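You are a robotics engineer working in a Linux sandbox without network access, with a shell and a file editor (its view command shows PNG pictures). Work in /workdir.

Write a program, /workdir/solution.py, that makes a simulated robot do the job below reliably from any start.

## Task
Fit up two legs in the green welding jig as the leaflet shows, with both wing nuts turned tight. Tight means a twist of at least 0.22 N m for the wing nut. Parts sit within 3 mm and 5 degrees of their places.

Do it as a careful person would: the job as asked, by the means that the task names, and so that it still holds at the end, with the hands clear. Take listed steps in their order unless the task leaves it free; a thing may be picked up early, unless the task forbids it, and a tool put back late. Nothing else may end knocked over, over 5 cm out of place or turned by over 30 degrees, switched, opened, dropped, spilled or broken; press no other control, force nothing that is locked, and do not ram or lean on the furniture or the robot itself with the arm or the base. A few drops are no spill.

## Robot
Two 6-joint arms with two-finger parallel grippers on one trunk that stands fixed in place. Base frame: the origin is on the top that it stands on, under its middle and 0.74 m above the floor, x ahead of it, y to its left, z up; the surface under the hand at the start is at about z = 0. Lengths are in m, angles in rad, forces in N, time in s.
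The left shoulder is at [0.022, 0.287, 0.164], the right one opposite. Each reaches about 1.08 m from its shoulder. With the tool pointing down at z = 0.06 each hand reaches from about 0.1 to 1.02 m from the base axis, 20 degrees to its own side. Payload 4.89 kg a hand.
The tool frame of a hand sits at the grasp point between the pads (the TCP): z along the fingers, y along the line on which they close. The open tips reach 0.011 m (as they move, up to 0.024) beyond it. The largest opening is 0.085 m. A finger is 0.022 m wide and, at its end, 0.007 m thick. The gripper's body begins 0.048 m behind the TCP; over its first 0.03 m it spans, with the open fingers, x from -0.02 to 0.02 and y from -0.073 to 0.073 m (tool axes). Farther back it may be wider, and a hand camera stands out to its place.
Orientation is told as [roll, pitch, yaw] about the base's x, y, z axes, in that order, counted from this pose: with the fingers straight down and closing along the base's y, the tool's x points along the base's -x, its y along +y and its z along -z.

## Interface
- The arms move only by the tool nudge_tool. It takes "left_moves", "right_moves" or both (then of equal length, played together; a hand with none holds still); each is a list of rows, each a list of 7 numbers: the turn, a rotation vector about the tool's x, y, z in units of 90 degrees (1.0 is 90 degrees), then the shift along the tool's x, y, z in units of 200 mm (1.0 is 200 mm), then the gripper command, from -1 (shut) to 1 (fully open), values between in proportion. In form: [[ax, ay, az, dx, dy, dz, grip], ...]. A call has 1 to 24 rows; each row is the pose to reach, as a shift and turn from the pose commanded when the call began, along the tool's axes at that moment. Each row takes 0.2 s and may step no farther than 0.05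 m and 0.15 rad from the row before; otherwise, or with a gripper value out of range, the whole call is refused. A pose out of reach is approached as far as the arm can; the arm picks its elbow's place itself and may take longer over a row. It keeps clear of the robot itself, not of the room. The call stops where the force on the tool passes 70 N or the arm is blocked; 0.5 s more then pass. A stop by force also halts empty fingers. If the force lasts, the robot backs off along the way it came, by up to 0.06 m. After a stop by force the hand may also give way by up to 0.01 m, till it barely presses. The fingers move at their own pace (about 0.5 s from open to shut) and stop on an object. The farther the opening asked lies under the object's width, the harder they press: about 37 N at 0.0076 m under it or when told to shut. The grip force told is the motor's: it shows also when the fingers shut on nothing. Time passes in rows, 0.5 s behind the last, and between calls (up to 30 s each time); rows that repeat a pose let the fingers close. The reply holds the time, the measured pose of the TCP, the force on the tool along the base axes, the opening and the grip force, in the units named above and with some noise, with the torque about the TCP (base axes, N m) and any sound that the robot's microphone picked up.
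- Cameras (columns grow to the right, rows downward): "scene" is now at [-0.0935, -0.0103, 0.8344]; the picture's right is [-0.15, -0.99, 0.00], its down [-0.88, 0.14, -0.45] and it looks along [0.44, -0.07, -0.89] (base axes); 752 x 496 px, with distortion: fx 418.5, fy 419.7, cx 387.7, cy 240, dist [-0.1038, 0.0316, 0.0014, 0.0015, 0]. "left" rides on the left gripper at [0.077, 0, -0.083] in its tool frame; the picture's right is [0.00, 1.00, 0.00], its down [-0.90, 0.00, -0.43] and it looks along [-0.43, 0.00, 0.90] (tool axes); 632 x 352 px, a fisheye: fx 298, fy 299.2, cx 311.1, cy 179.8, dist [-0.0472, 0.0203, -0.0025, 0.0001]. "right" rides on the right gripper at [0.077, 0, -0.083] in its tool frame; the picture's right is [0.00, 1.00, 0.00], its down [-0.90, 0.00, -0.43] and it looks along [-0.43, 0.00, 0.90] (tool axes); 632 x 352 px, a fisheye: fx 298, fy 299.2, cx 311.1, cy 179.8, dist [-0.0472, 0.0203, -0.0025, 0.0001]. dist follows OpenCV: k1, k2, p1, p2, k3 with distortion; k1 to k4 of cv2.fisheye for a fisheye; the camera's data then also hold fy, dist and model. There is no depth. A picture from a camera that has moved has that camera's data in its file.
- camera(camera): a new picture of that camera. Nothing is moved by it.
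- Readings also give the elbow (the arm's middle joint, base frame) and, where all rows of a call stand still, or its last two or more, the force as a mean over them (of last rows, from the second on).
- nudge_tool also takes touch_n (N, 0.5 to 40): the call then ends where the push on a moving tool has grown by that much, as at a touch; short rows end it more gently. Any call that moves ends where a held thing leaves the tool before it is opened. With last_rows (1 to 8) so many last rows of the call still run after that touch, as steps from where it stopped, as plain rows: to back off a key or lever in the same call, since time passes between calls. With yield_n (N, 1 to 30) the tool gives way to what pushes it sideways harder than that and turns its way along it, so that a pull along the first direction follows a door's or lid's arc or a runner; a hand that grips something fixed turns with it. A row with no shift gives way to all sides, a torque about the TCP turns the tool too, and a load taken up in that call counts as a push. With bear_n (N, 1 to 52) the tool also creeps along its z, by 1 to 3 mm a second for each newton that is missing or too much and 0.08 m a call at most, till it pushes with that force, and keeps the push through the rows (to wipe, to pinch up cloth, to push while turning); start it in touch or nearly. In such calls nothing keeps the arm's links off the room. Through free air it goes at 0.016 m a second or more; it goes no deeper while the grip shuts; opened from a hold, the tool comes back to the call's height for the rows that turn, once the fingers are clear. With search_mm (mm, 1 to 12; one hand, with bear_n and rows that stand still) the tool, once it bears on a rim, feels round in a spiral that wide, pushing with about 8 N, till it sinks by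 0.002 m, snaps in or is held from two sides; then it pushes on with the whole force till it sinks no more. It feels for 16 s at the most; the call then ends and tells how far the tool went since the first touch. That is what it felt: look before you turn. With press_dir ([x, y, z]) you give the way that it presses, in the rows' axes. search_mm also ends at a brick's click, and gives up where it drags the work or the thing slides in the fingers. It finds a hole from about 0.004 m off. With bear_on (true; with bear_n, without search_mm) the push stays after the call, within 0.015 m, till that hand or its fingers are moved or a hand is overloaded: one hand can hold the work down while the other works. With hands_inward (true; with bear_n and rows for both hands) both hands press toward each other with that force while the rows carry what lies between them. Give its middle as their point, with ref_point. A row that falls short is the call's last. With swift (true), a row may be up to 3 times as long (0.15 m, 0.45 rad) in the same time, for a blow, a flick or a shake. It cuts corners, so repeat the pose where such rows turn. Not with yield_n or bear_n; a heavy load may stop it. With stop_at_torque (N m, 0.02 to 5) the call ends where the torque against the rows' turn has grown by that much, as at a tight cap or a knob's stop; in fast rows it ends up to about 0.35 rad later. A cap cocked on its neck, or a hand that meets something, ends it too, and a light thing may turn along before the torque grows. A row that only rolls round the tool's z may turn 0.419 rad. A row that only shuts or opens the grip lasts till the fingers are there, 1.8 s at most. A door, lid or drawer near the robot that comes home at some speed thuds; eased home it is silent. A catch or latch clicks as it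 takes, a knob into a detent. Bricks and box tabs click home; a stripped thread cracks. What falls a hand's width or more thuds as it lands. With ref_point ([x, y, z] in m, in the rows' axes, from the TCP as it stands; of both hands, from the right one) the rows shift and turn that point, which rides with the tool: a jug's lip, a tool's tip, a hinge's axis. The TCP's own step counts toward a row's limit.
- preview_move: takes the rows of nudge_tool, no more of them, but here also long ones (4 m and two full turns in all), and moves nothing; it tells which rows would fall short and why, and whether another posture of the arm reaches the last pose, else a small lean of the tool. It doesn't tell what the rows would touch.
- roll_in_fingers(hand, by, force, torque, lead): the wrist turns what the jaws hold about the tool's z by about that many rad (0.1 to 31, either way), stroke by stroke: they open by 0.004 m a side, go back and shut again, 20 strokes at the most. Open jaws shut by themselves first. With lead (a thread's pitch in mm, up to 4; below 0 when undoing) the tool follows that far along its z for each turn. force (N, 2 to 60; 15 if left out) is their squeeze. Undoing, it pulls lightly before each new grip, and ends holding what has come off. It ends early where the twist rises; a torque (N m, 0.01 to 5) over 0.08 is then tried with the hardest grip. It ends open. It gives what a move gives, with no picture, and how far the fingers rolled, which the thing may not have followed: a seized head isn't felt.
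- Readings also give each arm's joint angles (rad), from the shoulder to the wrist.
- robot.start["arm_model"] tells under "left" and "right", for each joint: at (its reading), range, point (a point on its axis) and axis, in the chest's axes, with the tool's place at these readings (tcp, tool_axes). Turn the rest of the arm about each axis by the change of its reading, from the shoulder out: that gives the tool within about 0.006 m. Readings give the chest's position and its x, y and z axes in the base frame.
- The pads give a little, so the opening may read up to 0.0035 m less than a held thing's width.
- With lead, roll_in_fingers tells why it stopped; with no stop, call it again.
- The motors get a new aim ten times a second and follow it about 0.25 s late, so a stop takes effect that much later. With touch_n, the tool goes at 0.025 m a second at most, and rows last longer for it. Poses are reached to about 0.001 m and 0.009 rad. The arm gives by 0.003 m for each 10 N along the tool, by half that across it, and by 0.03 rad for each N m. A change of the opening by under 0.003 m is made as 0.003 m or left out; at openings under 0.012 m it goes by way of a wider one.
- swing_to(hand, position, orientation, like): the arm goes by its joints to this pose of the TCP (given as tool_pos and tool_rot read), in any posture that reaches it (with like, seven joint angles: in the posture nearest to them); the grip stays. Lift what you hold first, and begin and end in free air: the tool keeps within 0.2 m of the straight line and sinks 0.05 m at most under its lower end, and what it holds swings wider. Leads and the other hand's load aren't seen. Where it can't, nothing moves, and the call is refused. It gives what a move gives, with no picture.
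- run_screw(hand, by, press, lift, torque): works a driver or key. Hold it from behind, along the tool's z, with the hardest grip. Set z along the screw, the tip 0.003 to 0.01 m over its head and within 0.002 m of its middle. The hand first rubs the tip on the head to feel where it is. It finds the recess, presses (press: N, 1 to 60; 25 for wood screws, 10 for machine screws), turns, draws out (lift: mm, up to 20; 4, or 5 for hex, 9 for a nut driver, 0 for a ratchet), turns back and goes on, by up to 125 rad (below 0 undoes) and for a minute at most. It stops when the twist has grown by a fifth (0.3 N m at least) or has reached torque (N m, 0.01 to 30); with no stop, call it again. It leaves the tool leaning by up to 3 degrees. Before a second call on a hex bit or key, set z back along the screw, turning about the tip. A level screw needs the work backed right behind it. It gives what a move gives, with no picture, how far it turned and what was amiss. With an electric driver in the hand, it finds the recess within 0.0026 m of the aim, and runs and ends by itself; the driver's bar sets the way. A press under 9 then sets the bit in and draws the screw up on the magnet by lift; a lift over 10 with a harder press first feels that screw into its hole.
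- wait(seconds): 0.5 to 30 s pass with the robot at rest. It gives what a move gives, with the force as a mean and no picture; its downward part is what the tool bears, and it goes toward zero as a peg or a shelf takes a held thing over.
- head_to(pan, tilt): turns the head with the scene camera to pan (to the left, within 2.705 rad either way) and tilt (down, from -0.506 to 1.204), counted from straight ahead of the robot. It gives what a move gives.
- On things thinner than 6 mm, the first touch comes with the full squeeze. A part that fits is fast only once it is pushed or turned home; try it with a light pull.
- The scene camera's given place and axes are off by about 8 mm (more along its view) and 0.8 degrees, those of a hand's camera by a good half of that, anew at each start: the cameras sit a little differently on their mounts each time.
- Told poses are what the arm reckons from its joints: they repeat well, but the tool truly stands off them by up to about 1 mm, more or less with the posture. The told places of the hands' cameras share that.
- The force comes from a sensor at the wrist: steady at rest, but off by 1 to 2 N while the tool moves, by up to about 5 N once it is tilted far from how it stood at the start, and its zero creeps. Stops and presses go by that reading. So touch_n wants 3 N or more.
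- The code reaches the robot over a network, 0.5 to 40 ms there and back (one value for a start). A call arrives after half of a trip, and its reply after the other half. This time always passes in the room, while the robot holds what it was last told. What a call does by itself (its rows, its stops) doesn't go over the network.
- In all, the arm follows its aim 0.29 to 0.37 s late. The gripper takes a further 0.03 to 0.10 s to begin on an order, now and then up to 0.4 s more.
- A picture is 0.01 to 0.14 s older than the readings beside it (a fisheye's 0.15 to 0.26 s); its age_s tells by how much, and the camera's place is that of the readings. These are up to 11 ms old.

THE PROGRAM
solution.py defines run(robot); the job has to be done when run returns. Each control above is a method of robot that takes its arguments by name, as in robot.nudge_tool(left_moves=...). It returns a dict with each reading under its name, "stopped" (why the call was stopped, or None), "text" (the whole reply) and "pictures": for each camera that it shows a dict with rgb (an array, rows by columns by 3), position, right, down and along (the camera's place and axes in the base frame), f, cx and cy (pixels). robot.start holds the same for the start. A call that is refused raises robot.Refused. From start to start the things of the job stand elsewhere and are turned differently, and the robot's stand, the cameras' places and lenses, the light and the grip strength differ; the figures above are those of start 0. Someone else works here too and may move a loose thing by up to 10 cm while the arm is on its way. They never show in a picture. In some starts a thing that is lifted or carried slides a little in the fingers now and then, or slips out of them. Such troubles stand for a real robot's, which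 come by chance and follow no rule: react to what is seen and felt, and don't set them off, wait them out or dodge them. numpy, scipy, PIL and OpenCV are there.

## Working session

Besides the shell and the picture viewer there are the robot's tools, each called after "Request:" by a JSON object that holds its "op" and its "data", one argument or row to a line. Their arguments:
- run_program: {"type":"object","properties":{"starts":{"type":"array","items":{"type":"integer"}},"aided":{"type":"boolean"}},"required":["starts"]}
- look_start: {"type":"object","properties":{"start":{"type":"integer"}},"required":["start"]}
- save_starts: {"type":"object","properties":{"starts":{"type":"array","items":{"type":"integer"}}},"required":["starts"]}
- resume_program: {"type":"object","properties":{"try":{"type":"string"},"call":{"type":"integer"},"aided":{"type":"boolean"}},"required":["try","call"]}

Start 0 reads:
t: 0.0
left_tool_pos: [0.5804, 0.1299, 0.32]
left_tool_rot: [0.0, 0.0, 0.0]
left_force: [0.0, 0.0, 0.0]
left_wrist_torque: [0.0, 0.0, 0.0]
left_finger_gap: 0.0853
left_grasp_force: 0.1
left_joint angles: [0.281, 0.211, 0.0, 1.405, 1.616, 1.571, 0.283]
left_elbow: [0.1439, 0.388, 0.5799]
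right_tool_pos: [0.6692, -0.3991, 0.2986]
right_tool_rot: [-0.002, 0.0, 0.0]
right_force: [0.0, 0.0, 0.0]
right_wrist_torque: [0.0, 0.0, 0.0]
right_finger_gap: 0.0853
right_grasp_force: 0.1
right_joint angles: [-0.187, 0.248, 0.0, 1.414, 1.662, 1.573, -0.187]
right_elbow: [0.1638, -0.433, 0.5763]
chest position: [-0.0001, -0.0, 0.164]
chest axes: [[1.0, -0.0002, 0.0], [0.0002, 1.0, 0.0], [0.0, 0.0, 1.0]]
head pan, tilt: [-0.154, 1.107]
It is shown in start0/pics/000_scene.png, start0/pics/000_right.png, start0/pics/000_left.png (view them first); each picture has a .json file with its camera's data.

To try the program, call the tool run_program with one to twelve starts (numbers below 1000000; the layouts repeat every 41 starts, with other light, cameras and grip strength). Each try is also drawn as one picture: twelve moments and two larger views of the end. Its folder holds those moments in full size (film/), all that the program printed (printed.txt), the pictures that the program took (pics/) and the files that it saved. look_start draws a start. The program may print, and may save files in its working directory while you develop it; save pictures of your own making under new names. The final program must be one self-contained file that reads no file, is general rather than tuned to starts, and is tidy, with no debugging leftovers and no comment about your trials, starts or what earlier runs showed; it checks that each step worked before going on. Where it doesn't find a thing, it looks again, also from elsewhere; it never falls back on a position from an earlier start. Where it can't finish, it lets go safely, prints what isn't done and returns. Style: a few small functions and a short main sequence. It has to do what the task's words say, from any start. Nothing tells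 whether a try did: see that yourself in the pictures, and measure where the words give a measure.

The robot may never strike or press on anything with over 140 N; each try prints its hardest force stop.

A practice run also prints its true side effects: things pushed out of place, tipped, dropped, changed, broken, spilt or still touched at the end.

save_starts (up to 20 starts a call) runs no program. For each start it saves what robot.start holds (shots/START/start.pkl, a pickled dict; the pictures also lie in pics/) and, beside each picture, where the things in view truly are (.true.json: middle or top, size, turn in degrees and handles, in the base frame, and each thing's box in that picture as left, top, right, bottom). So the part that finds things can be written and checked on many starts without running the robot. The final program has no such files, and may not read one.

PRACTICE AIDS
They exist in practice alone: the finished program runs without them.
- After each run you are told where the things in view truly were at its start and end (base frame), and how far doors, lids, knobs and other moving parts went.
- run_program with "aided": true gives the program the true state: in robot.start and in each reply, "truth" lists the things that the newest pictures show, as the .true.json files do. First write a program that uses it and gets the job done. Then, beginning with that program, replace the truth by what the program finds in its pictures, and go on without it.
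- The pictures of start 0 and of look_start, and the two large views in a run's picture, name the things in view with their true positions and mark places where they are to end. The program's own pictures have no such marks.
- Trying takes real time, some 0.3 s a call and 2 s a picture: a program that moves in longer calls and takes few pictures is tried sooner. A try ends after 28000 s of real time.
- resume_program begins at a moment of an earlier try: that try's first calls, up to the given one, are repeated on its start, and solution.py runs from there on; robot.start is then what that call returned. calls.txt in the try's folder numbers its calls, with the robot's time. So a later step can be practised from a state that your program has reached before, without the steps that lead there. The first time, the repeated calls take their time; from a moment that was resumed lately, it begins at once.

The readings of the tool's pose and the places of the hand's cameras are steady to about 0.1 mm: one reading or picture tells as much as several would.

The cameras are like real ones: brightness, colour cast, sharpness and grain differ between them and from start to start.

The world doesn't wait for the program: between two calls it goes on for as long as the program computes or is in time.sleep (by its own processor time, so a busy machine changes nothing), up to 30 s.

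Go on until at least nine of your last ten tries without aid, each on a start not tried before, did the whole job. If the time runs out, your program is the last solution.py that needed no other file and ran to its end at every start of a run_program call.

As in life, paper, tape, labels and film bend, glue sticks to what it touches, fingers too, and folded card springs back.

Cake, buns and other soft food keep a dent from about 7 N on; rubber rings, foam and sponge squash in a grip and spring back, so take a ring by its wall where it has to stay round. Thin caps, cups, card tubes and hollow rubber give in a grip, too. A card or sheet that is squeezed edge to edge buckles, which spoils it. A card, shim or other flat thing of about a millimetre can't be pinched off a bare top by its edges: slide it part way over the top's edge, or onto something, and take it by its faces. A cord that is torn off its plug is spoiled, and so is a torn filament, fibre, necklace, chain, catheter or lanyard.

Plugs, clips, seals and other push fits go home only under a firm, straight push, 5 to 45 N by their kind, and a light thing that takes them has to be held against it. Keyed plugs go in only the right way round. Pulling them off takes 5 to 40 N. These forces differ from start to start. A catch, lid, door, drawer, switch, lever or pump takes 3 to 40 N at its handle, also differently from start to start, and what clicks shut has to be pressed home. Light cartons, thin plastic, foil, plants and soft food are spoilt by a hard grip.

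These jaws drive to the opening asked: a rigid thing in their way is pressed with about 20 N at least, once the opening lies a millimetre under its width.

```bash
cd /workdir; ls -laR . | head -50; cat start0/pics/*.json; nproc; free -g; python3 -V; python3 -c "import cv2, scipy, numpy; print(cv2.__version__, scipy.__version__, numpy.__version__)"
```

```text
.:
total 16
drwxr-xr-x  4 agent agent 4096 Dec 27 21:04 .
drwxr-xr-x 22 root  root  4096 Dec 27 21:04 ..
drwxr-xr-x  2 agent agent 4096 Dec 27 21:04 pics
drwxr-xr-x  3 agent agent 4096 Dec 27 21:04 start0

./pics:
total 8
drwxr-xr-x 2 agent agent 4096 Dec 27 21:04 .
drwxr-xr-x 4 agent agent 4096 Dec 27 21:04 ..

./start0:
total 12
drwxr-xr-x 3 agent agent 4096 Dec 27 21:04 .
drwxr-xr-x 4 agent agent 4096 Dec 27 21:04 ..
drwxr-xr-x 2 agent agent 4096 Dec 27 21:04 pics

./start0/pics:
total 1072
drwxr-xr-x 2 agent agent   4096 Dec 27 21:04 .
drwxr-xr-x 3 agent agent   4096 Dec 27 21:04 ..
-rw-r--r-- 1 agent agent    273 Jan  1  1970 000_left.json
-rw-r--r-- 1 agent agent 336667 Jan  1  1970 000_left.png
-rw-r--r-- 1 agent agent    273 Jan  1  1970 000_right.json
-rw-r--r-- 1 agent agent 251996 Jan  1  1970 000_right.png
-rw-r--r-- 1 agent agent    279 Jan  1  1970 000_scene.json
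-rw-r--r-- 1 agent agent 479563 Jan  1  1970 000_scene.png
{"position": [0.5039, 0.1299, 0.4026], "right": [-0.0012, 1.0, -0.0004], "down": [0.9029, 0.0013, 0.4299], "along": [0.4299, 0.0001, -0.9029], "f": 298.0, "cx": 311.1, "cy": 179.8, "fy": 299.2, "dist": [-0.0472, 0.0203, -0.0025, 0.0001], "model": "fisheye", "age_s": 0.162}{"position": [0.5934, -0.3986, 0.3816], "right": [-0.0014, 1.0, -0.0026], "down": [0.903, 0.0024, 0.4296], "along": [0.4296, -0.0017, -0.903], "f": 298.0, "cx": 311.1, "cy": 179.8, "fy": 299.2, "dist": [-0.0472, 0.0203, -0.0025, 0.0001], "model": "fisheye", "age_s": 0.226}{"position": [-0.0935, -0.0103, 0.8344], "right": [-0.1538, -0.9881, 0.0], "down": [-0.8836, 0.1375, -0.4477], "along": [0.4423, -0.0688, -0.8942], "f": 418.5, "cx": 387.7, "cy": 240.0, "fy": 419.7, "dist": [-0.1038, 0.0316, 0.0014, 0.0015, 0], "model": "radial", "age_s": 0.042}2
               total        used        free      shared  buff/cache   available
Mem:               3           0           3           0           0           3
Swap:              0           0           0
Python 3.13.15
4.12.0 1.16.1 2.3.5
```

View /workdir/start0/pics/000_scene.png

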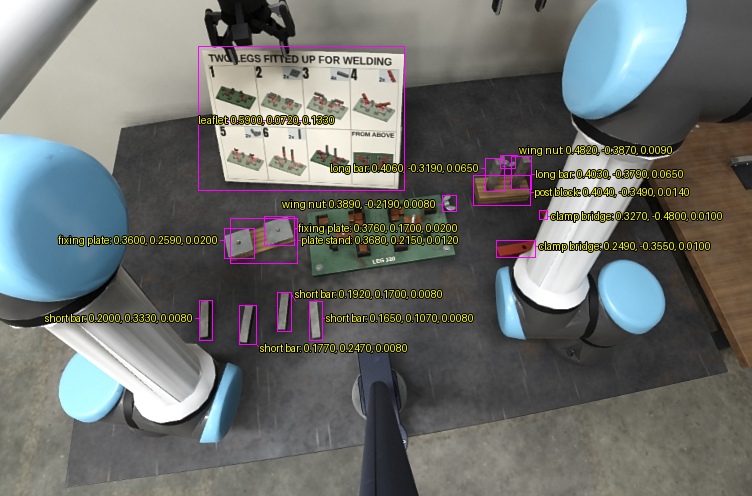

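View /workdir/start0/pics/000_right.png

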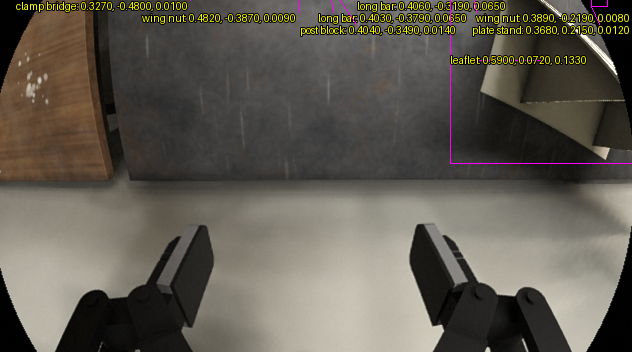

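View /workdir/start0/pics/000_left.png

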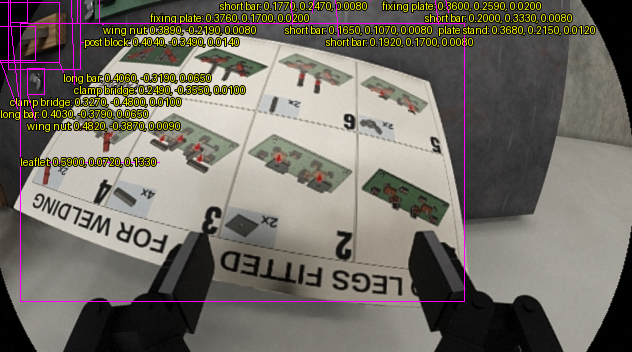

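Request:
{"op": "save_starts", "data": {
  "starts": [0,1,2,3,4,5,6,7,8,9,10,11,12,13,14,15,16,17,18,19]
}}

```text
shots/0: start.pkl, pics/000_scene.true.json, pics/000_right.true.json, pics/000_left.true.json
shots/1: start.pkl, pics/000_scene.true.json, pics/000_right.true.json, pics/000_left.true.json
shots/2: start.pkl, pics/000_scene.true.json, pics/000_right.true.json, pics/000_left.true.json
shots/3: start.pkl, pics/000_scene.true.json, pics/000_right.true.json, pics/000_left.true.json
shots/4: start.pkl, pics/000_scene.true.json, pics/000_right.true.json, pics/000_left.true.json
shots/5: start.pkl, pics/000_scene.true.json, pics/000_right.true.json, pics/000_left.true.json
shots/6: start.pkl, pics/000_scene.true.json, pics/000_right.true.json, pics/000_left.true.json
shots/7: start.pkl, pics/000_scene.true.json, pics/000_right.true.json, pics/000_left.true.json
shots/8: start.pkl, pics/000_scene.true.json, pics/000_right.true.json, pics/000_left.true.json
shots/9: start.pkl, pics/000_scene.true.json, pics/000_right.true.json, pics/000_left.true.json
shots/10: start.pkl, pics/000_scene.true.json, pics/000_right.true.json, pics/000_left.true.json
shots/11: start.pkl, pics/000_scene.true.json, pics/000_right.true.json, pics/000_left.true.json
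shots/12: start.pkl, pics/000_scene.true.json, pics/000_right.true.json, pics/000_left.true.json
shots/13: start.pkl, pics/000_scene.true.json, pics/000_right.true.json, pics/000_left.true.json
shots/14: start.pkl, pics/000_scene.true.json, pics/000_right.true.json, pics/000_left.true.json
shots/15: start.pkl, pics/000_scene.true.json, pics/000_right.true.json, pics/000_left.true.json
shots/16: start.pkl, pics/000_scene.true.json, pics/000_right.true.json, pics/000_left.true.json
shots/17: start.pkl, pics/000_scene.true.json, pics/000_right.true.json, pics/000_left.true.json
shots/18: start.pkl, pics/000_scene.true.json, pics/000_right.true.json, pics/000_left.true.json
shots/19: start.pkl, pics/000_scene.true.json, pics/000_right.true.json, pics/000_left.true.json
```

Request:
{"op": "look_start", "data": {
  "start": 1
}}

```text
t: 0.0
left_tool_pos: [0.6586, 0.3579, 0.2686]
left_tool_rot: [0.0, 0.0, 0.0]
left_force: [0.0, 0.0, 0.0]
left_wrist_torque: [0.0, 0.0, 0.0]
left_finger_gap: 0.0851
left_grasp_force: 0.1
left_joint angles: [-0.122, 0.237, 0.0, 1.503, 1.742, 1.571, -0.122]
left_elbow: [0.1598, 0.425, 0.577]
right_tool_pos: [0.5366, -0.1643, 0.3007]
right_tool_rot: [0.002, 0.0, -0.002]
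right_force: [0.0, 0.0, 0.0]
right_wrist_torque: [0.0, 0.0, 0.0]
right_finger_gap: 0.0851
right_grasp_force: 0.0
right_joint angles: [0.243, 0.082, 0.0, 1.604, 1.686, 1.569, 0.243]
right_elbow: [0.092, -0.405, 0.5879]
chest position: [0.0001, 0.0002, 0.1641]
chest axes: [[1.0, -0.0002, 0.0], [0.0002, 1.0, 0.0], [0.0, 0.0, 1.0]]
head pan, tilt: [0.161, 1.134]
pictures: runs/002_start1/pics/000_scene.png, runs/002_start1/pics/000_right.png, runs/002_start1/pics/000_left.png
```

```bash
cd /workdir; ls -R shots/0 runs; cat shots/0/pics/000_scene.true.json; python3 -c "
import pickle
d=pickle.load(open('shots/0/start.pkl','rb'))
for k,v in d.items():
    if k=='pictures':
        for c,p in v.items(): print(c,{a:(b if a!='rgb' else b.shape) for a,b in p.items()})
    else: print(k,repr(v))
"
```

```text
runs:
002_start1

runs/002_start1:
pics

runs/002_start1/pics:
000_left.json
000_left.png
000_right.json
000_right.png
000_scene.json
000_scene.png

shots/0:
pics
start.pkl

shots/0/pics:
000_left.json
000_left.png
000_left.true.json
000_right.json
000_right.png
000_right.true.json
000_scene.json
000_scene.png
000_scene.true.json
{"time_s": 0.0, "things": [{"name": "fixing plate", "centre": [0.36, 0.259, 0.02], "size": [0.056, 0.056, 0.003], "yaw": -79.0, "tilt": 0, "foot_top_z": [0.018, 0.021], "box": [224, 228, 254, 258]}, {"name": "short bar", "centre": [0.2, 0.333, 0.008], "size": [0.016, 0.016, 0.077], "yaw": -90.0, "tilt": 90, "foot_top_z": [0.0, 0.016], "box": [199, 300, 212, 340]}, {"name": "short bar", "centre": [0.177, 0.247, 0.008], "size": [0.016, 0.016, 0.077], "yaw": -101.0, "tilt": 90, "foot_top_z": [0.0, 0.016], "box": [239, 305, 256, 344]}, {"name": "long bar", "centre": [0.406, -0.319, 0.065], "size": [0.016, 0.016, 0.12], "yaw": -93.0, "tilt": 0, "foot_top_z":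 [0.005, 0.125], "box": [485, 158, 504, 191]}, {"name": "clamp bridge", "centre": [0.327, -0.48, 0.01], "size": [0.12, 0.022, 0.02], "yaw": -82.0, "tilt": 0, "foot_top_z": [0.0, 0.02], "box": [539, 210, 547, 219]}, {"name": "fixing plate", "centre": [0.376, 0.17, 0.02], "size": [0.056, 0.056, 0.003], "yaw": -79.0, "tilt": 0, "foot_top_z": [0.018, 0.021], "box": [264, 216, 294, 245]}, {"name": "short bar", "centre": [0.165, 0.107, 0.008], "size": [0.016, 0.016, 0.077], "yaw": -90.0, "tilt": 90, "foot_top_z": [0.0, 0.016], "box": [309, 301, 322, 340]}, {"name": "short bar", "centre": [0.192, 0.17, 0.008], "size": [0.016, 0.016, 0.077], "yaw": -99.0, "tilt": 90, "foot_top_z": [0.0, 0.016], "box": [277, 292, 291, 331]}, {"name": "long bar", "centre": [0.403, -0.379, 0.065], "size": [0.016, 0.016, 0.12], "yaw": -93.0, "tilt": 0, "foot_top_z": [0.005, 0.125], "box": [511, 156, 531, 189]}, {"name": "clamp bridge", "centre": [0.249, -0.355, 0.01], "size": [0.12, 0.022, 0.02], "yaw": -88.0, "tilt": 0, "foot_top_z": [0.0, 0.02], "box": [496, 240, 535, 257]}, {"name": "wing nut", "centre": [0.389, -0.219, 0.008], "size": [0.04, 0.017, 0.024], "yaw": 11.0, "tilt": 90, "foot_top_z": [-0.004, 0.021], "box": [442, 195, 456, 211]}, {"name": "wing nut", "centre": [0.482, -0.387, 0.009], "size": [0.04, 0.017, 0.024], "yaw": 44.0, "tilt": 90, "foot_top_z": [0.0, 0.017], "box": [500, 155, 515, 168]}, {"name": "leaflet", "centre": [0.59, 0.072, 0.133], "size": [0.42, 0.193, 0.265], "yaw": -103.0, "tilt": 0, "foot_top_z": [0.0, 0.265], "box": [198, 46, 404, 190]}, {"name": "plate stand", "centre": [0.368, 0.215, 0.012], "size": [0.15, 0.06, 0.023], "yaw": -79.0, "tilt": 0, "foot_top_z": [0.0, 0.023], "box": [230, 218, 297, 263]}, {"name": "post block", "centre": [0.404, -0.349, 0.014], "size":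 [0.12, 0.056, 0.028], "yaw": -93.0, "tilt": 0, "foot_top_z": [0.0, 0.028], "box": [473, 175, 530, 205]}]}stopped None
text 't: 0.0\nleft_tool_pos: [0.5804, 0.1299, 0.32]\nleft_tool_rot: [0.0, 0.0, 0.0]\nleft_force: [0.0, 0.0, 0.0]\nleft_wrist_torque: [0.0, 0.0, 0.0]\nleft_finger_gap: 0.0853\nleft_grasp_force: 0.1\nleft_joint angles: [0.281, 0.211, 0.0, 1.405, 1.616, 1.571, 0.283]\nleft_elbow: [0.1439, 0.388, 0.5799]\nright_tool_pos: [0.6692, -0.3991, 0.2986]\nright_tool_rot: [-0.002, 0.0, 0.0]\nright_force: [0.0, 0.0, 0.0]\nright_wrist_torque: [0.0, 0.0, 0.0]\nright_finger_gap: 0.0853\nright_grasp_force: 0.1\nright_joint angles: [-0.187, 0.248, 0.0, 1.414, 1.662, 1.573, -0.187]\nright_elbow: [0.1638, -0.433, 0.5763]\nchest position: [-0.0001, -0.0, 0.164]\nchest axes: [[1.0, -0.0002, 0.0], [0.0002, 1.0, 0.0], [0.0, 0.0, 1.0]]\nhead pan, tilt: [-0.154, 1.107]'
t 0.0
left_tool_pos [0.5804, 0.1299, 0.32]
left_tool_rot [0.0, 0.0, 0.0]
left_force [0.0, 0.0, 0.0]
left_wrist_torque [0.0, 0.0, 0.0]
left_finger_gap 0.0853
left_grasp_force 0.1
left_joint angles [0.281, 0.211, 0.0, 1.405, 1.616, 1.571, 0.283]
left_elbow [0.1439, 0.388, 0.5799]
right_tool_pos [0.6692, -0.3991, 0.2986]
right_tool_rot [-0.002, 0.0, 0.0]
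right_force [0.0, 0.0, 0.0]
right_wrist_torque [0.0, 0.0, 0.0]
right_finger_gap 0.0853
right_grasp_force 0.1
right_joint angles [-0.187, 0.248, 0.0, 1.414, 1.662, 1.573, -0.187]
right_elbow [0.1638, -0.433, 0.5763]
chest position [-0.0001, -0.0, 0.164]
chest axes [[1.0, -0.0002, 0.0], [0.0002, 1.0, 0.0], [0.0, 0.0, 1.0]]
head pan, tilt [-0.154, 1.107]
scene {'position': array([-0.0935, -0.0103,  0.8344]), 'right': array([-0.1538, -0.9881,  0.    ]), 'down': array([-0.8836,  0.1375, -0.4477]), 'along': array([ 0.4423, -0.0688, -0.8942]), 'f': 418.5, 'cx': 387.7, 'cy': 240.0, 'fy': 419.7, 'dist': array([-0.1038,  0.0316,  0.0014,  0.0015,  0.    ]), 'model': 'radial', 'age_s': 0.042, 'rgb': (496, 752, 3)}
right {'position': array([ 0.5934, -0.3986,  0.3816]), 'right': array([-0.0014,  1.    , -0.0026]), 'down': array([0.903 , 0.0024, 0.4296]), 'along': array([ 0.4296, -0.0017, -0.903 ]), 'f': 298.0, 'cx': 311.1, 'cy': 179.8, 'fy': 299.2, 'dist': array([-0.0472,  0.0203, -0.0025,  0.0001]), 'model': 'fisheye', 'age_s': 0.226, 'rgb': (352, 632, 3)}
left {'position': array([0.5039, 0.1299, 0.4026]), 'right': array([-1.2e-03,  1.0e+00, -4.0e-04]), 'down': array([0.9029, 0.0013, 0.4299]), 'along': array([ 4.299e-01,  1.000e-04, -9.029e-01]), 'f': 298.0, 'cx': 311.1, 'cy': 179.8, 'fy': 299.2, 'dist': array([-0.0472,  0.0203, -0.0025,  0.0001]), 'model': 'fisheye', 'age_s': 0.162, 'rgb': (352, 632, 3)}
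arm_model {'left': {'at': [0.2817, 0.21118, 0.0, 1.40447, 1.61565, 1.57149, 0.28205], 'range': [[-2.96706, 2.96706], [-1.65806, 1.95477], [0.0, 0.0], [0.03491, 2.86234], [-1.15192, 4.76475], [-2.96706, 2.96706], [-3.05433, 3.05433]], 'point': [[0.06, 0.42, 0.0], [0.0216, 0.2874, 0.0], [0.0216, 0.2874, 0.0], [0.1436, 0.3885, 0.4156], [0.5198, 0.2796, 0.398], [0.4845, 0.1576, 0.398], [0.5806, 0.1299, 0.298]], 'axis': [[0.0, 0.0, -1.0], [0.278, 0.9606, 0.0], [0.0, 0.0, 0.0], [0.278, 0.9606, 0.0], [-0.278, -0.9606, 0.0], [0.9606, -0.278, -0.0001], [-0.0001, -0.0007, 1.0]], 'slides': [False, False, False, False, False, False, False], 'tcp': [0.5806, 0.13, 0.156], 'tool_axes': [[-1.0, -0.0003, -0.0001], [-0.0003, 1.0, 0.0007], [0.0001, 0.0007, -1.0]]}, 'right': {'at': [-0.18658, 0.24819, 0.0, 1.41319, 1.66155, 1.57202, -0.18692], 'range': [[-2.96706, 2.96706], [-1.65806, 1.95477], [0.0, 0.0], [0.03491, 2.86234], [-1.15192, 4.76475], [-2.96706, 2.96706], [-3.05433, 3.05433]], 'point': [[0.06, -0.42, 0.0], [0.0856, -0.2844, 0.0], [0.0856, -0.2844, 0.0], [0.1639, -0.4325, 0.412], [0.5475, -0.5049, 0.3765], [0.5711, -0.3801, 0.3765], [0.6693, -0.3988, 0.2766]], 'axis': [[0.0, 0.0, 1.0], [0.1855, 0.9826, 0.0], [0.0, 0.0, 0.0], [0.1855, 0.9826, 0.0], [-0.1855, -0.9826, 0.0], [-0.9826, 0.1855, -0.0001], [-0.0001, -0.0012, -1.0]], 'slides': [False, False, False, False, False, False, False], 'tcp': [0.6693, -0.3989, 0.1345], 'tool_axes': [[-1.0, -0.0004, 0.0001], [-0.0004, 1.0, -0.0012], [-0.0001, -0.0012, -1.0]]}}
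```

View /workdir/runs/002_start1/pics/000_scene.png

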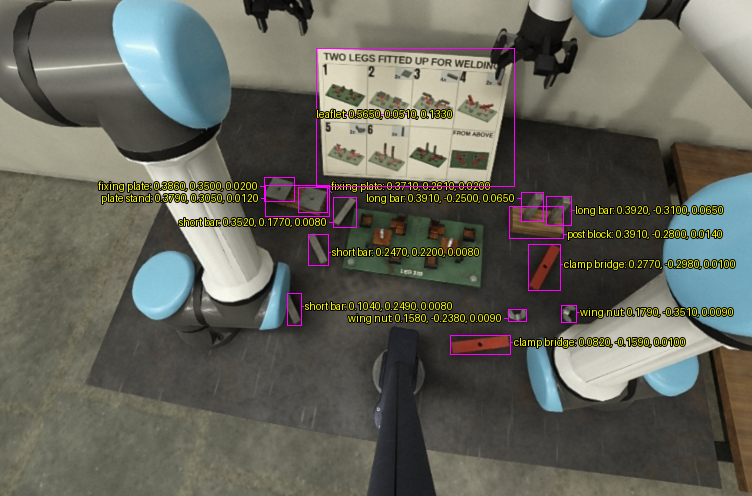

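Request:
{"op": "save_starts", "data": {
  "starts": [20,21,22,23,24,25,26,27,28,29,30,31,32,33,34,35,36,37,38,39]
}}

```text
shots/20: start.pkl, pics/000_scene.true.json, pics/000_right.true.json, pics/000_left.true.json
shots/21: start.pkl, pics/000_scene.true.json, pics/000_right.true.json, pics/000_left.true.json
shots/22: start.pkl, pics/000_scene.true.json, pics/000_right.true.json, pics/000_left.true.json
shots/23: start.pkl, pics/000_scene.true.json, pics/000_right.true.json, pics/000_left.true.json
shots/24: start.pkl, pics/000_scene.true.json, pics/000_right.true.json, pics/000_left.true.json
shots/25: start.pkl, pics/000_scene.true.json, pics/000_right.true.json, pics/000_left.true.json
shots/26: start.pkl, pics/000_scene.true.json, pics/000_right.true.json, pics/000_left.true.json
shots/27: start.pkl, pics/000_scene.true.json, pics/000_right.true.json, pics/000_left.true.json
shots/28: start.pkl, pics/000_scene.true.json, pics/000_right.true.json, pics/000_left.true.json
shots/29: start.pkl, pics/000_scene.true.json, pics/000_right.true.json, pics/000_left.true.json
shots/30: start.pkl, pics/000_scene.true.json, pics/000_right.true.json, pics/000_left.true.json
shots/31: start.pkl, pics/000_scene.true.json, pics/000_right.true.json, pics/000_left.true.json
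shots/32: start.pkl, pics/000_scene.true.json, pics/000_right.true.json, pics/000_left.true.json
shots/33: start.pkl, pics/000_scene.true.json, pics/000_right.true.json, pics/000_left.true.json
shots/34: start.pkl, pics/000_scene.true.json, pics/000_right.true.json, pics/000_left.true.json
shots/35: start.pkl, pics/000_scene.true.json, pics/000_right.true.json, pics/000_left.true.json
shots/36: start.pkl, pics/000_scene.true.json, pics/000_right.true.json, pics/000_left.true.json
shots/37: start.pkl, pics/000_scene.true.json, pics/000_right.true.json, pics/000_left.true.json
shots/38: start.pkl, pics/000_scene.true.json, pics/000_right.true.json, pics/000_left.true.json
shots/39: start.pkl, pics/000_scene.true.json, pics/000_right.true.json, pics/000_left.true.json
```

Request:
{"op": "save_starts", "data": {
  "starts": [40]
}}

```text
shots/40: start.pkl, pics/000_scene.true.json, pics/000_right.true.json, pics/000_left.true.json
```

```bash
cd /workdir; mkdir -p tmp; cat > tmp/survey.py <<'E'
import json,pickle,cv2,numpy as np
from collections import defaultdict
ims=[]
allp=defaultdict(list)
for s in range(41):
    seen={}
    for c in ['scene','left','right']:
        for t in json.load(open(f'shots/{s}/pics/000_{c}.true.json'))['things']:
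            seen[(t['name'],tuple(t['centre']))]=t
    cnt=defaultdict(int)
    for t in seen.values():
        cnt[t['name']]+=1; allp[t['name']].append(t['centre']+t['size']+[t['yaw'],t['tilt']]+t['foot_top_z'])
    d=pickle.load(open(f'shots/{s}/start.pkl','rb'))
    print(s,dict(cnt),d['left_tool_pos'],d['right_tool_pos'],d['pictures']['scene']['position'],d['chest position'],d['pictures']['scene']['rgb'].shape,d['pictures']['left']['rgb'].shape,d['pictures']['left']['f'],d['pictures']['scene']['f'])
    ims.append(d['pictures']['scene']['rgb'][:,:,::-1])
np.set_printoptions(precision=3,suppress=True,linewidth=200)
for k,v in allp.items():
    v=np.array(v);print(k,len(v));print(v.min(0));print(v.max(0))
for k in range(0,41,6):
    g=ims[k:k+6]
    while len(g)<6:g.append(g[0]*0)
    cv2.imwrite(f'tmp/sc{k//6}.png',np.vstack([np.hstack(g[0:2]),np.hstack(g[2:4]),np.hstack(g[4:6])]))
E
python3 tmp/survey.py; python3 -c "import matplotlib; print(matplotlib.__version__)"; pip list 2>/dev/null
```

```text
0 {'fixing plate': 2, 'short bar': 4, 'long bar': 2, 'clamp bridge': 2, 'wing nut': 2, 'leaflet': 1, 'plate stand': 1, 'post block': 1} [0.5804, 0.1299, 0.32] [0.6692, -0.3991, 0.2986] [-0.0935 -0.0103  0.8344] [-0.0001, -0.0, 0.164] (496, 752, 3) (352, 632, 3) 298.0 418.5
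1 {'fixing plate': 2, 'short bar': 3, 'long bar': 2, 'clamp bridge': 2, 'wing nut': 2, 'leaflet': 1, 'post block': 1, 'plate stand': 1} [0.6586, 0.3579, 0.2686] [0.5366, -0.1643, 0.3007] [-0.0957  0.0104  0.8324] [0.0001, 0.0002, 0.1641] (496, 752, 3) (352, 632, 3) 298.0 392.3
2 {'fixing plate': 2, 'short bar': 4, 'long bar': 2, 'clamp bridge': 2, 'wing nut': 2, 'post block': 1, 'leaflet': 1, 'plate stand': 1} [0.5697, 0.2615, 0.3642] [0.5199, -0.2098, 0.3035] [-0.0925  0.0086  0.835 ] [-0.0001, 0.0002, 0.1642] (496, 752, 3) (352, 632, 3) 298.0 394.2
3 {'fixing plate': 2, 'short bar': 4, 'long bar': 2, 'clamp bridge': 2, 'wing nut': 2, 'plate stand': 1, 'leaflet': 1, 'post block': 1} [0.5766, 0.152, 0.2744] [0.503, -0.2468, 0.3402] [-0.0941 -0.0079  0.8335] [-0.0002, 0.0001, 0.1639] (496, 752, 3) (352, 632, 3) 298.0 336.0
4 {'fixing plate': 2, 'short bar': 4, 'long bar': 2, 'clamp bridge': 2, 'wing nut': 1, 'leaflet': 1, 'plate stand': 1, 'post block': 1} [0.5338, 0.1721, 0.2604] [0.5979, -0.268, 0.3232] [-0.0951 -0.0118  0.8332] [-0.0002, -0.0001, 0.1639] (496, 752, 3) (352, 632, 3) 298.0 346.4
5 {'fixing plate': 2, 'short bar': 4, 'long bar': 2, 'clamp bridge': 2, 'wing nut': 2, 'leaflet': 1, 'post block': 1, 'plate stand': 1} [0.4745, -0.0004, 0.2837] [0.4803, -0.4581, 0.2793] [-0.0978 -0.0142  0.8314] [0.0001, 0.0001, 0.164] (496, 752, 3) (352, 632, 3) 298.0 385.9
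6 {'fixing plate': 2, 'short bar': 4, 'long bar': 2, 'clamp bridge': 2, 'wing nut': 2, 'leaflet': 1, 'plate stand': 1, 'post block': 1} [0.4508, 0.5123, 0.3562] [0.4745, 0.0128, 0.2965] [-0.0955  0.0101  0.8327] [-0.0, 0.0002, 0.1641] (496, 752, 3) (352, 632, 3) 298.0 323.7
7 {'fixing plate': 2, 'short bar': 4, 'long bar': 2, 'clamp bridge': 2, 'wing nut': 2, 'leaflet': 1, 'plate stand': 1, 'post block': 1} [0.5414, 0.305, 0.3045] [0.5532, -0.0929, 0.2941] [-0.0891  0.002   0.833 ] [0.0, -0.0001, 0.164] (496, 752, 3) (352, 632, 3) 298.0 383.2
8 {'fixing plate': 2, 'short bar': 4, 'long bar': 2, 'clamp bridge': 2, 'wing nut': 2, 'leaflet': 1, 'plate stand': 1, 'post block': 1} [0.6004, 0.3274, 0.2955] [0.5545, -0.0875, 0.3659] [-0.0917 -0.0021  0.8353] [0.0001, -0.0001, 0.1641] (496, 752, 3) (352, 632, 3) 298.0 337.2
9 {'fixing plate': 2, 'short bar': 4, 'long bar': 2, 'clamp bridge': 2, 'wing nut': 1, 'post block': 1, 'leaflet': 1, 'plate stand': 1} [0.5435, 0.1388, 0.3178] [0.5487, -0.3898, 0.2594] [-0.0921 -0.0132  0.836 ] [-0.0, -0.0, 0.1639] (496, 752, 3) (352, 632, 3) 298.0 362.3
10 {'fixing plate': 2, 'short bar': 4, 'long bar': 2, 'clamp bridge': 2, 'wing nut': 2, 'leaflet': 1, 'post block': 1, 'plate stand': 1} [0.5548, 0.0846, 0.3461] [0.51, -0.3522, 0.3105] [-0.0929 -0.0019  0.8341] [-0.0002, -0.0001, 0.164] (496, 752, 3) (352, 632, 3) 298.0 350.3
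11 {'fixing plate': 2, 'short bar': 4, 'long bar': 2, 'clamp bridge': 2, 'wing nut': 2, 'leaflet': 1, 'post block': 1, 'plate stand': 1} [0.5718, 0.5411, 0.302] [0.5586, -0.0548, 0.3469] [-0.096   0.0153  0.8331] [0.0001, -0.0002, 0.1639] (496, 752, 3) (352, 632, 3) 298.0 398.1
12 {'fixing plate': 2, 'short bar': 4, 'long bar': 2, 'clamp bridge': 2, 'wing nut': 2, 'plate stand': 1, 'leaflet': 1, 'post block': 1} [0.4251, 0.441, 0.3085] [0.5582, -0.0542, 0.3358] [-0.0955  0.0148  0.8334] [-0.0001, -0.0001, 0.1639] (496, 752, 3) (352, 632, 3) 298.0 406.1
13 {'fixing plate': 2, 'short bar': 4, 'long bar': 2, 'clamp bridge': 2, 'wing nut': 2, 'post block': 1, 'leaflet': 1, 'plate stand': 1} [0.5754, 0.3394, 0.3516] [0.5096, -0.2355, 0.3528] [-0.0957  0.0062  0.8321] [-0.0001, -0.0002, 0.164] (496, 752, 3) (352, 632, 3) 298.0 412.4
14 {'fixing plate': 2, 'short bar': 4, 'long bar': 2, 'clamp bridge': 2, 'wing nut': 2, 'leaflet': 1, 'post block': 1, 'plate stand': 1} [0.4662, 0.0904, 0.3651] [0.5245, -0.3643, 0.3568] [-0.0989 -0.022   0.8325] [-0.0, -0.0, 0.164] (496, 752, 3) (352, 632, 3) 298.0 337.4
15 {'fixing plate': 2, 'short bar': 4, 'long bar': 2, 'clamp bridge': 2, 'wing nut': 2, 'plate stand': 1, 'leaflet': 1, 'post block': 1} [0.5315, 0.1801, 0.2926] [0.5804, -0.2297, 0.3635] [-0.0934 -0.0036  0.8339] [0.0001, 0.0002, 0.1639] (496, 752, 3) (352, 632, 3) 298.0 434.7
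16 {'fixing plate': 2, 'short bar': 4, 'long bar': 2, 'clamp bridge': 2, 'wing nut': 2, 'leaflet': 1, 'plate stand': 1, 'post block': 1} [0.5598, 0.2111, 0.3035] [0.5033, -0.2477, 0.306] [-0.0932 -0.0032  0.834 ] [0.0, 0.0001, 0.164] (496, 752, 3) (352, 632, 3) 298.0 438.8
17 {'fixing plate': 2, 'short bar': 4, 'long bar': 2, 'clamp bridge': 2, 'wing nut': 2, 'leaflet': 1, 'post block': 1, 'plate stand': 1} [0.5063, 0.2407, 0.3664] [0.5127, -0.2282, 0.3426] [-0.0939 -0.0075  0.8337] [0.0, 0.0003, 0.1639] (496, 752, 3) (352, 632, 3) 298.0 430.8
18 {'fixing plate': 2, 'short bar': 4, 'long bar': 2, 'clamp bridge': 2, 'wing nut': 2, 'leaflet': 1, 'post block': 1, 'plate stand': 1} [0.5734, 0.4231, 0.2651] [0.5405, -0.1483, 0.3397] [-0.093  -0.0081  0.8345] [0.0001, -0.0002, 0.1641] (496, 752, 3) (352, 632, 3) 298.0 420.9
19 {'fixing plate': 2, 'short bar': 4, 'long bar': 2, 'clamp bridge': 2, 'wing nut': 2, 'post block': 1, 'leaflet': 1, 'plate stand': 1} [0.5908, 0.3421, 0.3072] [0.5274, -0.1911, 0.3192] [-0.0948 -0.0145  0.8339] [-0.0001, 0.0001, 0.164] (496, 752, 3) (352, 632, 3) 298.0 367.3
20 {'fixing plate': 2, 'short bar': 4, 'long bar': 2, 'clamp bridge': 2, 'wing nut': 2, 'leaflet': 1, 'plate stand': 1, 'post block': 1} [0.6262, 0.3586, 0.2962] [0.54, -0.152, 0.364] [-0.0929 -0.0019  0.8342] [0.0001, -0.0, 0.1639] (496, 752, 3) (352, 632, 3) 298.0 348.6
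21 {'fixing plate': 2, 'short bar': 4, 'long bar': 2, 'clamp bridge': 1, 'wing nut': 2, 'leaflet': 1, 'post block': 1, 'plate stand': 1} [0.5705, 0.213, 0.3319] [0.5973, -0.2394, 0.284] [-0.0967 -0.0236  0.8346] [0.0001, 0.0001, 0.164] (496, 752, 3) (352, 632, 3) 298.0 358.8
22 {'fixing plate': 2, 'short bar': 4, 'long bar': 2, 'clamp bridge': 2, 'wing nut': 2, 'leaflet': 1, 'post block': 1, 'plate stand': 1} [0.5546, 0.087, 0.3303] [0.4566, -0.3963, 0.3495] [-0.0928 -0.016   0.8358] [-0.0002, -0.0001, 0.1639] (496, 752, 3) (352, 632, 3) 298.0 345.9
23 {'fixing plate': 2, 'short bar': 4, 'long bar': 2, 'clamp bridge': 2, 'wing nut': 2, 'leaflet': 1, 'post block': 1, 'plate stand': 1} [0.5599, 0.0434, 0.3372] [0.4843, -0.2833, 0.3606] [-0.0963 -0.0038  0.8315] [0.0001, 0.0, 0.164] (496, 752, 3) (352, 632, 3) 298.0 393.3
24 {'fixing plate': 2, 'short bar': 4, 'long bar': 2, 'clamp bridge': 2, 'wing nut': 2, 'post block': 1, 'leaflet': 1, 'plate stand': 1} [0.5529, 0.3313, 0.3311] [0.5331, -0.1747, 0.271] [-0.0936 -0.0118  0.8345] [0.0, 0.0002, 0.1641] (496, 752, 3) (352, 632, 3) 298.0 339.1
25 {'fixing plate': 2, 'short bar': 4, 'long bar': 2, 'clamp bridge': 2, 'wing nut': 2, 'leaflet': 1, 'plate stand': 1, 'post block': 1} [0.5429, 0.1414, 0.3324] [0.6319, -0.2438, 0.2838] [-0.092  -0.0027  0.8312] [-0.0002, 0.0001, 0.164] (496, 752, 3) (352, 632, 3) 298.0 444.6
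26 {'fixing plate': 2, 'short bar': 4, 'long bar': 2, 'clamp bridge': 2, 'wing nut': 2, 'post block': 1, 'leaflet': 1, 'plate stand': 1} [0.5412, 0.2701, 0.3431] [0.5187, -0.2138, 0.3423] [-0.0925  0.0018  0.8345] [-0.0001, -0.0001, 0.1641] (496, 752, 3) (352, 632, 3) 298.0 419.1
27 {'fixing plate': 2, 'short bar': 4, 'long bar': 2, 'clamp bridge': 2, 'wing nut': 2, 'leaflet': 1, 'plate stand': 1} [0.5579, 0.0611, 0.3526] [0.6085, -0.501, 0.3482] [-0.1072 -0.0279  0.8284] [0.0001, 0.0, 0.164] (496, 752, 3) (352, 632, 3) 298.0 388.4
28 {'fixing plate': 2, 'short bar': 4, 'long bar': 2, 'clamp bridge': 2, 'wing nut': 2, 'leaflet': 1, 'plate stand': 1, 'post block': 1} [0.5459, 0.128, 0.2771] [0.5988, -0.3429, 0.3617] [-0.0927 -0.0067  0.8347] [0.0001, 0.0, 0.164] (496, 752, 3) (352, 632, 3) 298.0 383.7
29 {'fixing plate': 2, 'short bar': 4, 'long bar': 2, 'clamp bridge': 2, 'wing nut': 2, 'leaflet': 1, 'post block': 1, 'plate stand': 1} [0.4937, 0.2673, 0.3615] [0.5249, -0.197, 0.284] [-0.098  -0.0183  0.8321] [0.0001, 0.0, 0.1639] (496, 752, 3) (352, 632, 3) 298.0 321.9
30 {'fixing plate': 2, 'short bar': 4, 'long bar': 2, 'clamp bridge': 2, 'wing nut': 2, 'leaflet': 1, 'plate stand': 1, 'post block': 1} [0.5298, 0.1845, 0.3519] [0.5611, -0.2629, 0.3256] [-0.094   0.0028  0.8334] [0.0002, 0.0, 0.1639] (496, 752, 3) (352, 632, 3) 298.0 322.8
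31 {'fixing plate': 2, 'short bar': 4, 'long bar': 2, 'clamp bridge': 2, 'wing nut': 2, 'post block': 1, 'leaflet': 1, 'plate stand': 1} [0.6255, 0.274, 0.3195] [0.5789, -0.2134, 0.264] [-0.096   0.0075  0.8319] [-0.0, -0.0001, 0.1641] (496, 752, 3) (352, 632, 3) 298.0 326.2
32 {'fixing plate': 2, 'short bar': 4, 'long bar': 2, 'clamp bridge': 2, 'wing nut': 2, 'leaflet': 1, 'post block': 1, 'plate stand': 1} [0.6196, 0.1698, 0.2662] [0.5356, -0.3577, 0.2983] [-0.0937 -0.0097  0.834 ] [0.0001, 0.0001, 0.1641] (496, 752, 3) (352, 632, 3) 298.0 337.1
33 {'fixing plate': 2, 'short bar': 4, 'long bar': 2, 'clamp bridge': 2, 'wing nut': 2, 'leaflet': 1, 'post block': 1, 'plate stand': 1} [0.5518, 0.0993, 0.3217] [0.4793, -0.2913, 0.2945] [-0.0927 -0.0127  0.8353] [-0.0001, -0.0002, 0.1641] (496, 752, 3) (352, 632, 3) 298.0 410.4
34 {'fixing plate': 2, 'short bar': 4, 'long bar': 2, 'clamp bridge': 2, 'wing nut': 2, 'leaflet': 1, 'plate stand': 1, 'post block': 1} [0.5607, 0.0213, 0.3053] [0.514, -0.4055, 0.2847] [-0.0908 -0.0022  0.836 ] [0.0, -0.0, 0.1639] (496, 752, 3) (352, 632, 3) 298.0 348.3
35 {'fixing plate': 2, 'short bar': 4, 'long bar': 2, 'clamp bridge': 2, 'wing nut': 2, 'plate stand': 1, 'leaflet': 1, 'post block': 1} [0.5283, 0.1887, 0.3104] [0.5162, -0.3241, 0.3578] [-0.0965  0.0041  0.8313] [-0.0001, 0.0001, 0.164] (496, 752, 3) (352, 632, 3) 298.0 331.8
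36 {'fixing plate': 2, 'short bar': 4, 'long bar': 2, 'clamp bridge': 2, 'wing nut': 2, 'leaflet': 1, 'post block': 1, 'plate stand': 1} [0.4681, 0.0803, 0.3515] [0.5864, -0.2998, 0.3171] [-0.0952 -0.0013  0.8322] [-0.0, 0.0001, 0.164] (496, 752, 3) (352, 632, 3) 298.0 409.4
37 {'fixing plate': 2, 'short bar': 4, 'long bar': 2, 'clamp bridge': 2, 'wing nut': 2, 'leaflet': 1, 'post block': 1, 'plate stand': 1} [0.607, 0.2884, 0.2621] [0.544, -0.2934, 0.3354] [-0.101  -0.0064  0.8281] [-0.0, 0.0001, 0.164] (496, 752, 3) (352, 632, 3) 298.0 433.5
38 {'fixing plate': 2, 'short bar': 4, 'long bar': 2, 'clamp bridge': 2, 'wing nut': 2, 'leaflet': 1, 'plate stand': 1, 'post block': 1} [0.5888, 0.2983, 0.2919] [0.5937, -0.1879, 0.3197] [-0.0933  0.0043  0.834 ] [-0.0, 0.0, 0.1641] (496, 752, 3) (352, 632, 3) 298.0 406.2
39 {'fixing plate': 2, 'short bar': 4, 'long bar': 2, 'clamp bridge': 2, 'wing nut': 2, 'leaflet': 1, 'post block': 1, 'plate stand': 1} [0.6108, 0.4017, 0.3412] [0.5527, -0.0965, 0.2678] [-0.1015  0.0118  0.8284] [0.0, -0.0001, 0.1639] (496, 752, 3) (352, 632, 3) 298.0 324.6
40 {'fixing plate': 2, 'short bar': 4, 'long bar': 2, 'clamp bridge': 2, 'wing nut': 2, 'post block': 1, 'leaflet': 1, 'plate stand': 1} [0.5707, 0.2458, 0.3628] [0.5121, -0.2302, 0.3163] [-0.0941 -0.0018  0.8331] [-0.0001, 0.0, 0.1641] (496, 752, 3) (352, 632, 3) 298.0 359.3
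fixing plate 82
[   0.28     0.064    0.02     0.056    0.056    0.003 -122.       0.       0.018    0.021]
[  0.497   0.442   0.02    0.056   0.056   0.003 -57.      0.      0.018   0.021]
short bar 163
[   0.032   -0.027    0.008    0.016    0.016    0.077 -129.      90.       0.       0.016]
[  0.378   0.51    0.008   0.016   0.016   0.077 -52.     90.      0.      0.016]
long bar 82
[   0.243   -0.397    0.065    0.016    0.016    0.12  -126.       0.       0.005    0.125]
[  0.498  -0.078   0.065   0.016   0.016   0.12  -57.      0.      0.005   0.125]
clamp bridge 81
[   0.039   -0.571    0.01     0.12     0.022    0.02  -179.       0.       0.       0.02 ]
[  0.541   0.115   0.01    0.12    0.022   0.02  171.      0.      0.      0.02 ]
wing nut 80
[   0.066   -0.522    0.008    0.04     0.017    0.024 -174.      90.      -0.004    0.017]
[  0.581   0.057   0.009   0.04    0.017   0.024 178.     90.      0.      0.021]
leaflet 41
[   0.531   -0.156    0.133    0.42     0.193    0.265 -104.       0.       0.       0.265]
[  0.663   0.259   0.133   0.42    0.193   0.265 -78.      0.      0.      0.265]
plate stand 41
[   0.287    0.108    0.012    0.15     0.06     0.023 -122.       0.       0.       0.023]
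[  0.484   0.397   0.012   0.15    0.06    0.023 -57.      0.      0.      0.023]
post block 40
[   0.252   -0.369    0.014    0.12     0.056    0.028 -126.       0.       0.       0.028]
[  0.497  -0.108   0.014   0.12    0.056   0.028 -57.      0.      0.      0.028]Traceback (most recent call last):
  File "<string>", line 1, in <module>
    import matplotlib; print(matplotlib.__version__)
    ^^^^^^^^^^^^^^^^^
ModuleNotFoundError: No module named 'matplotlib'
```

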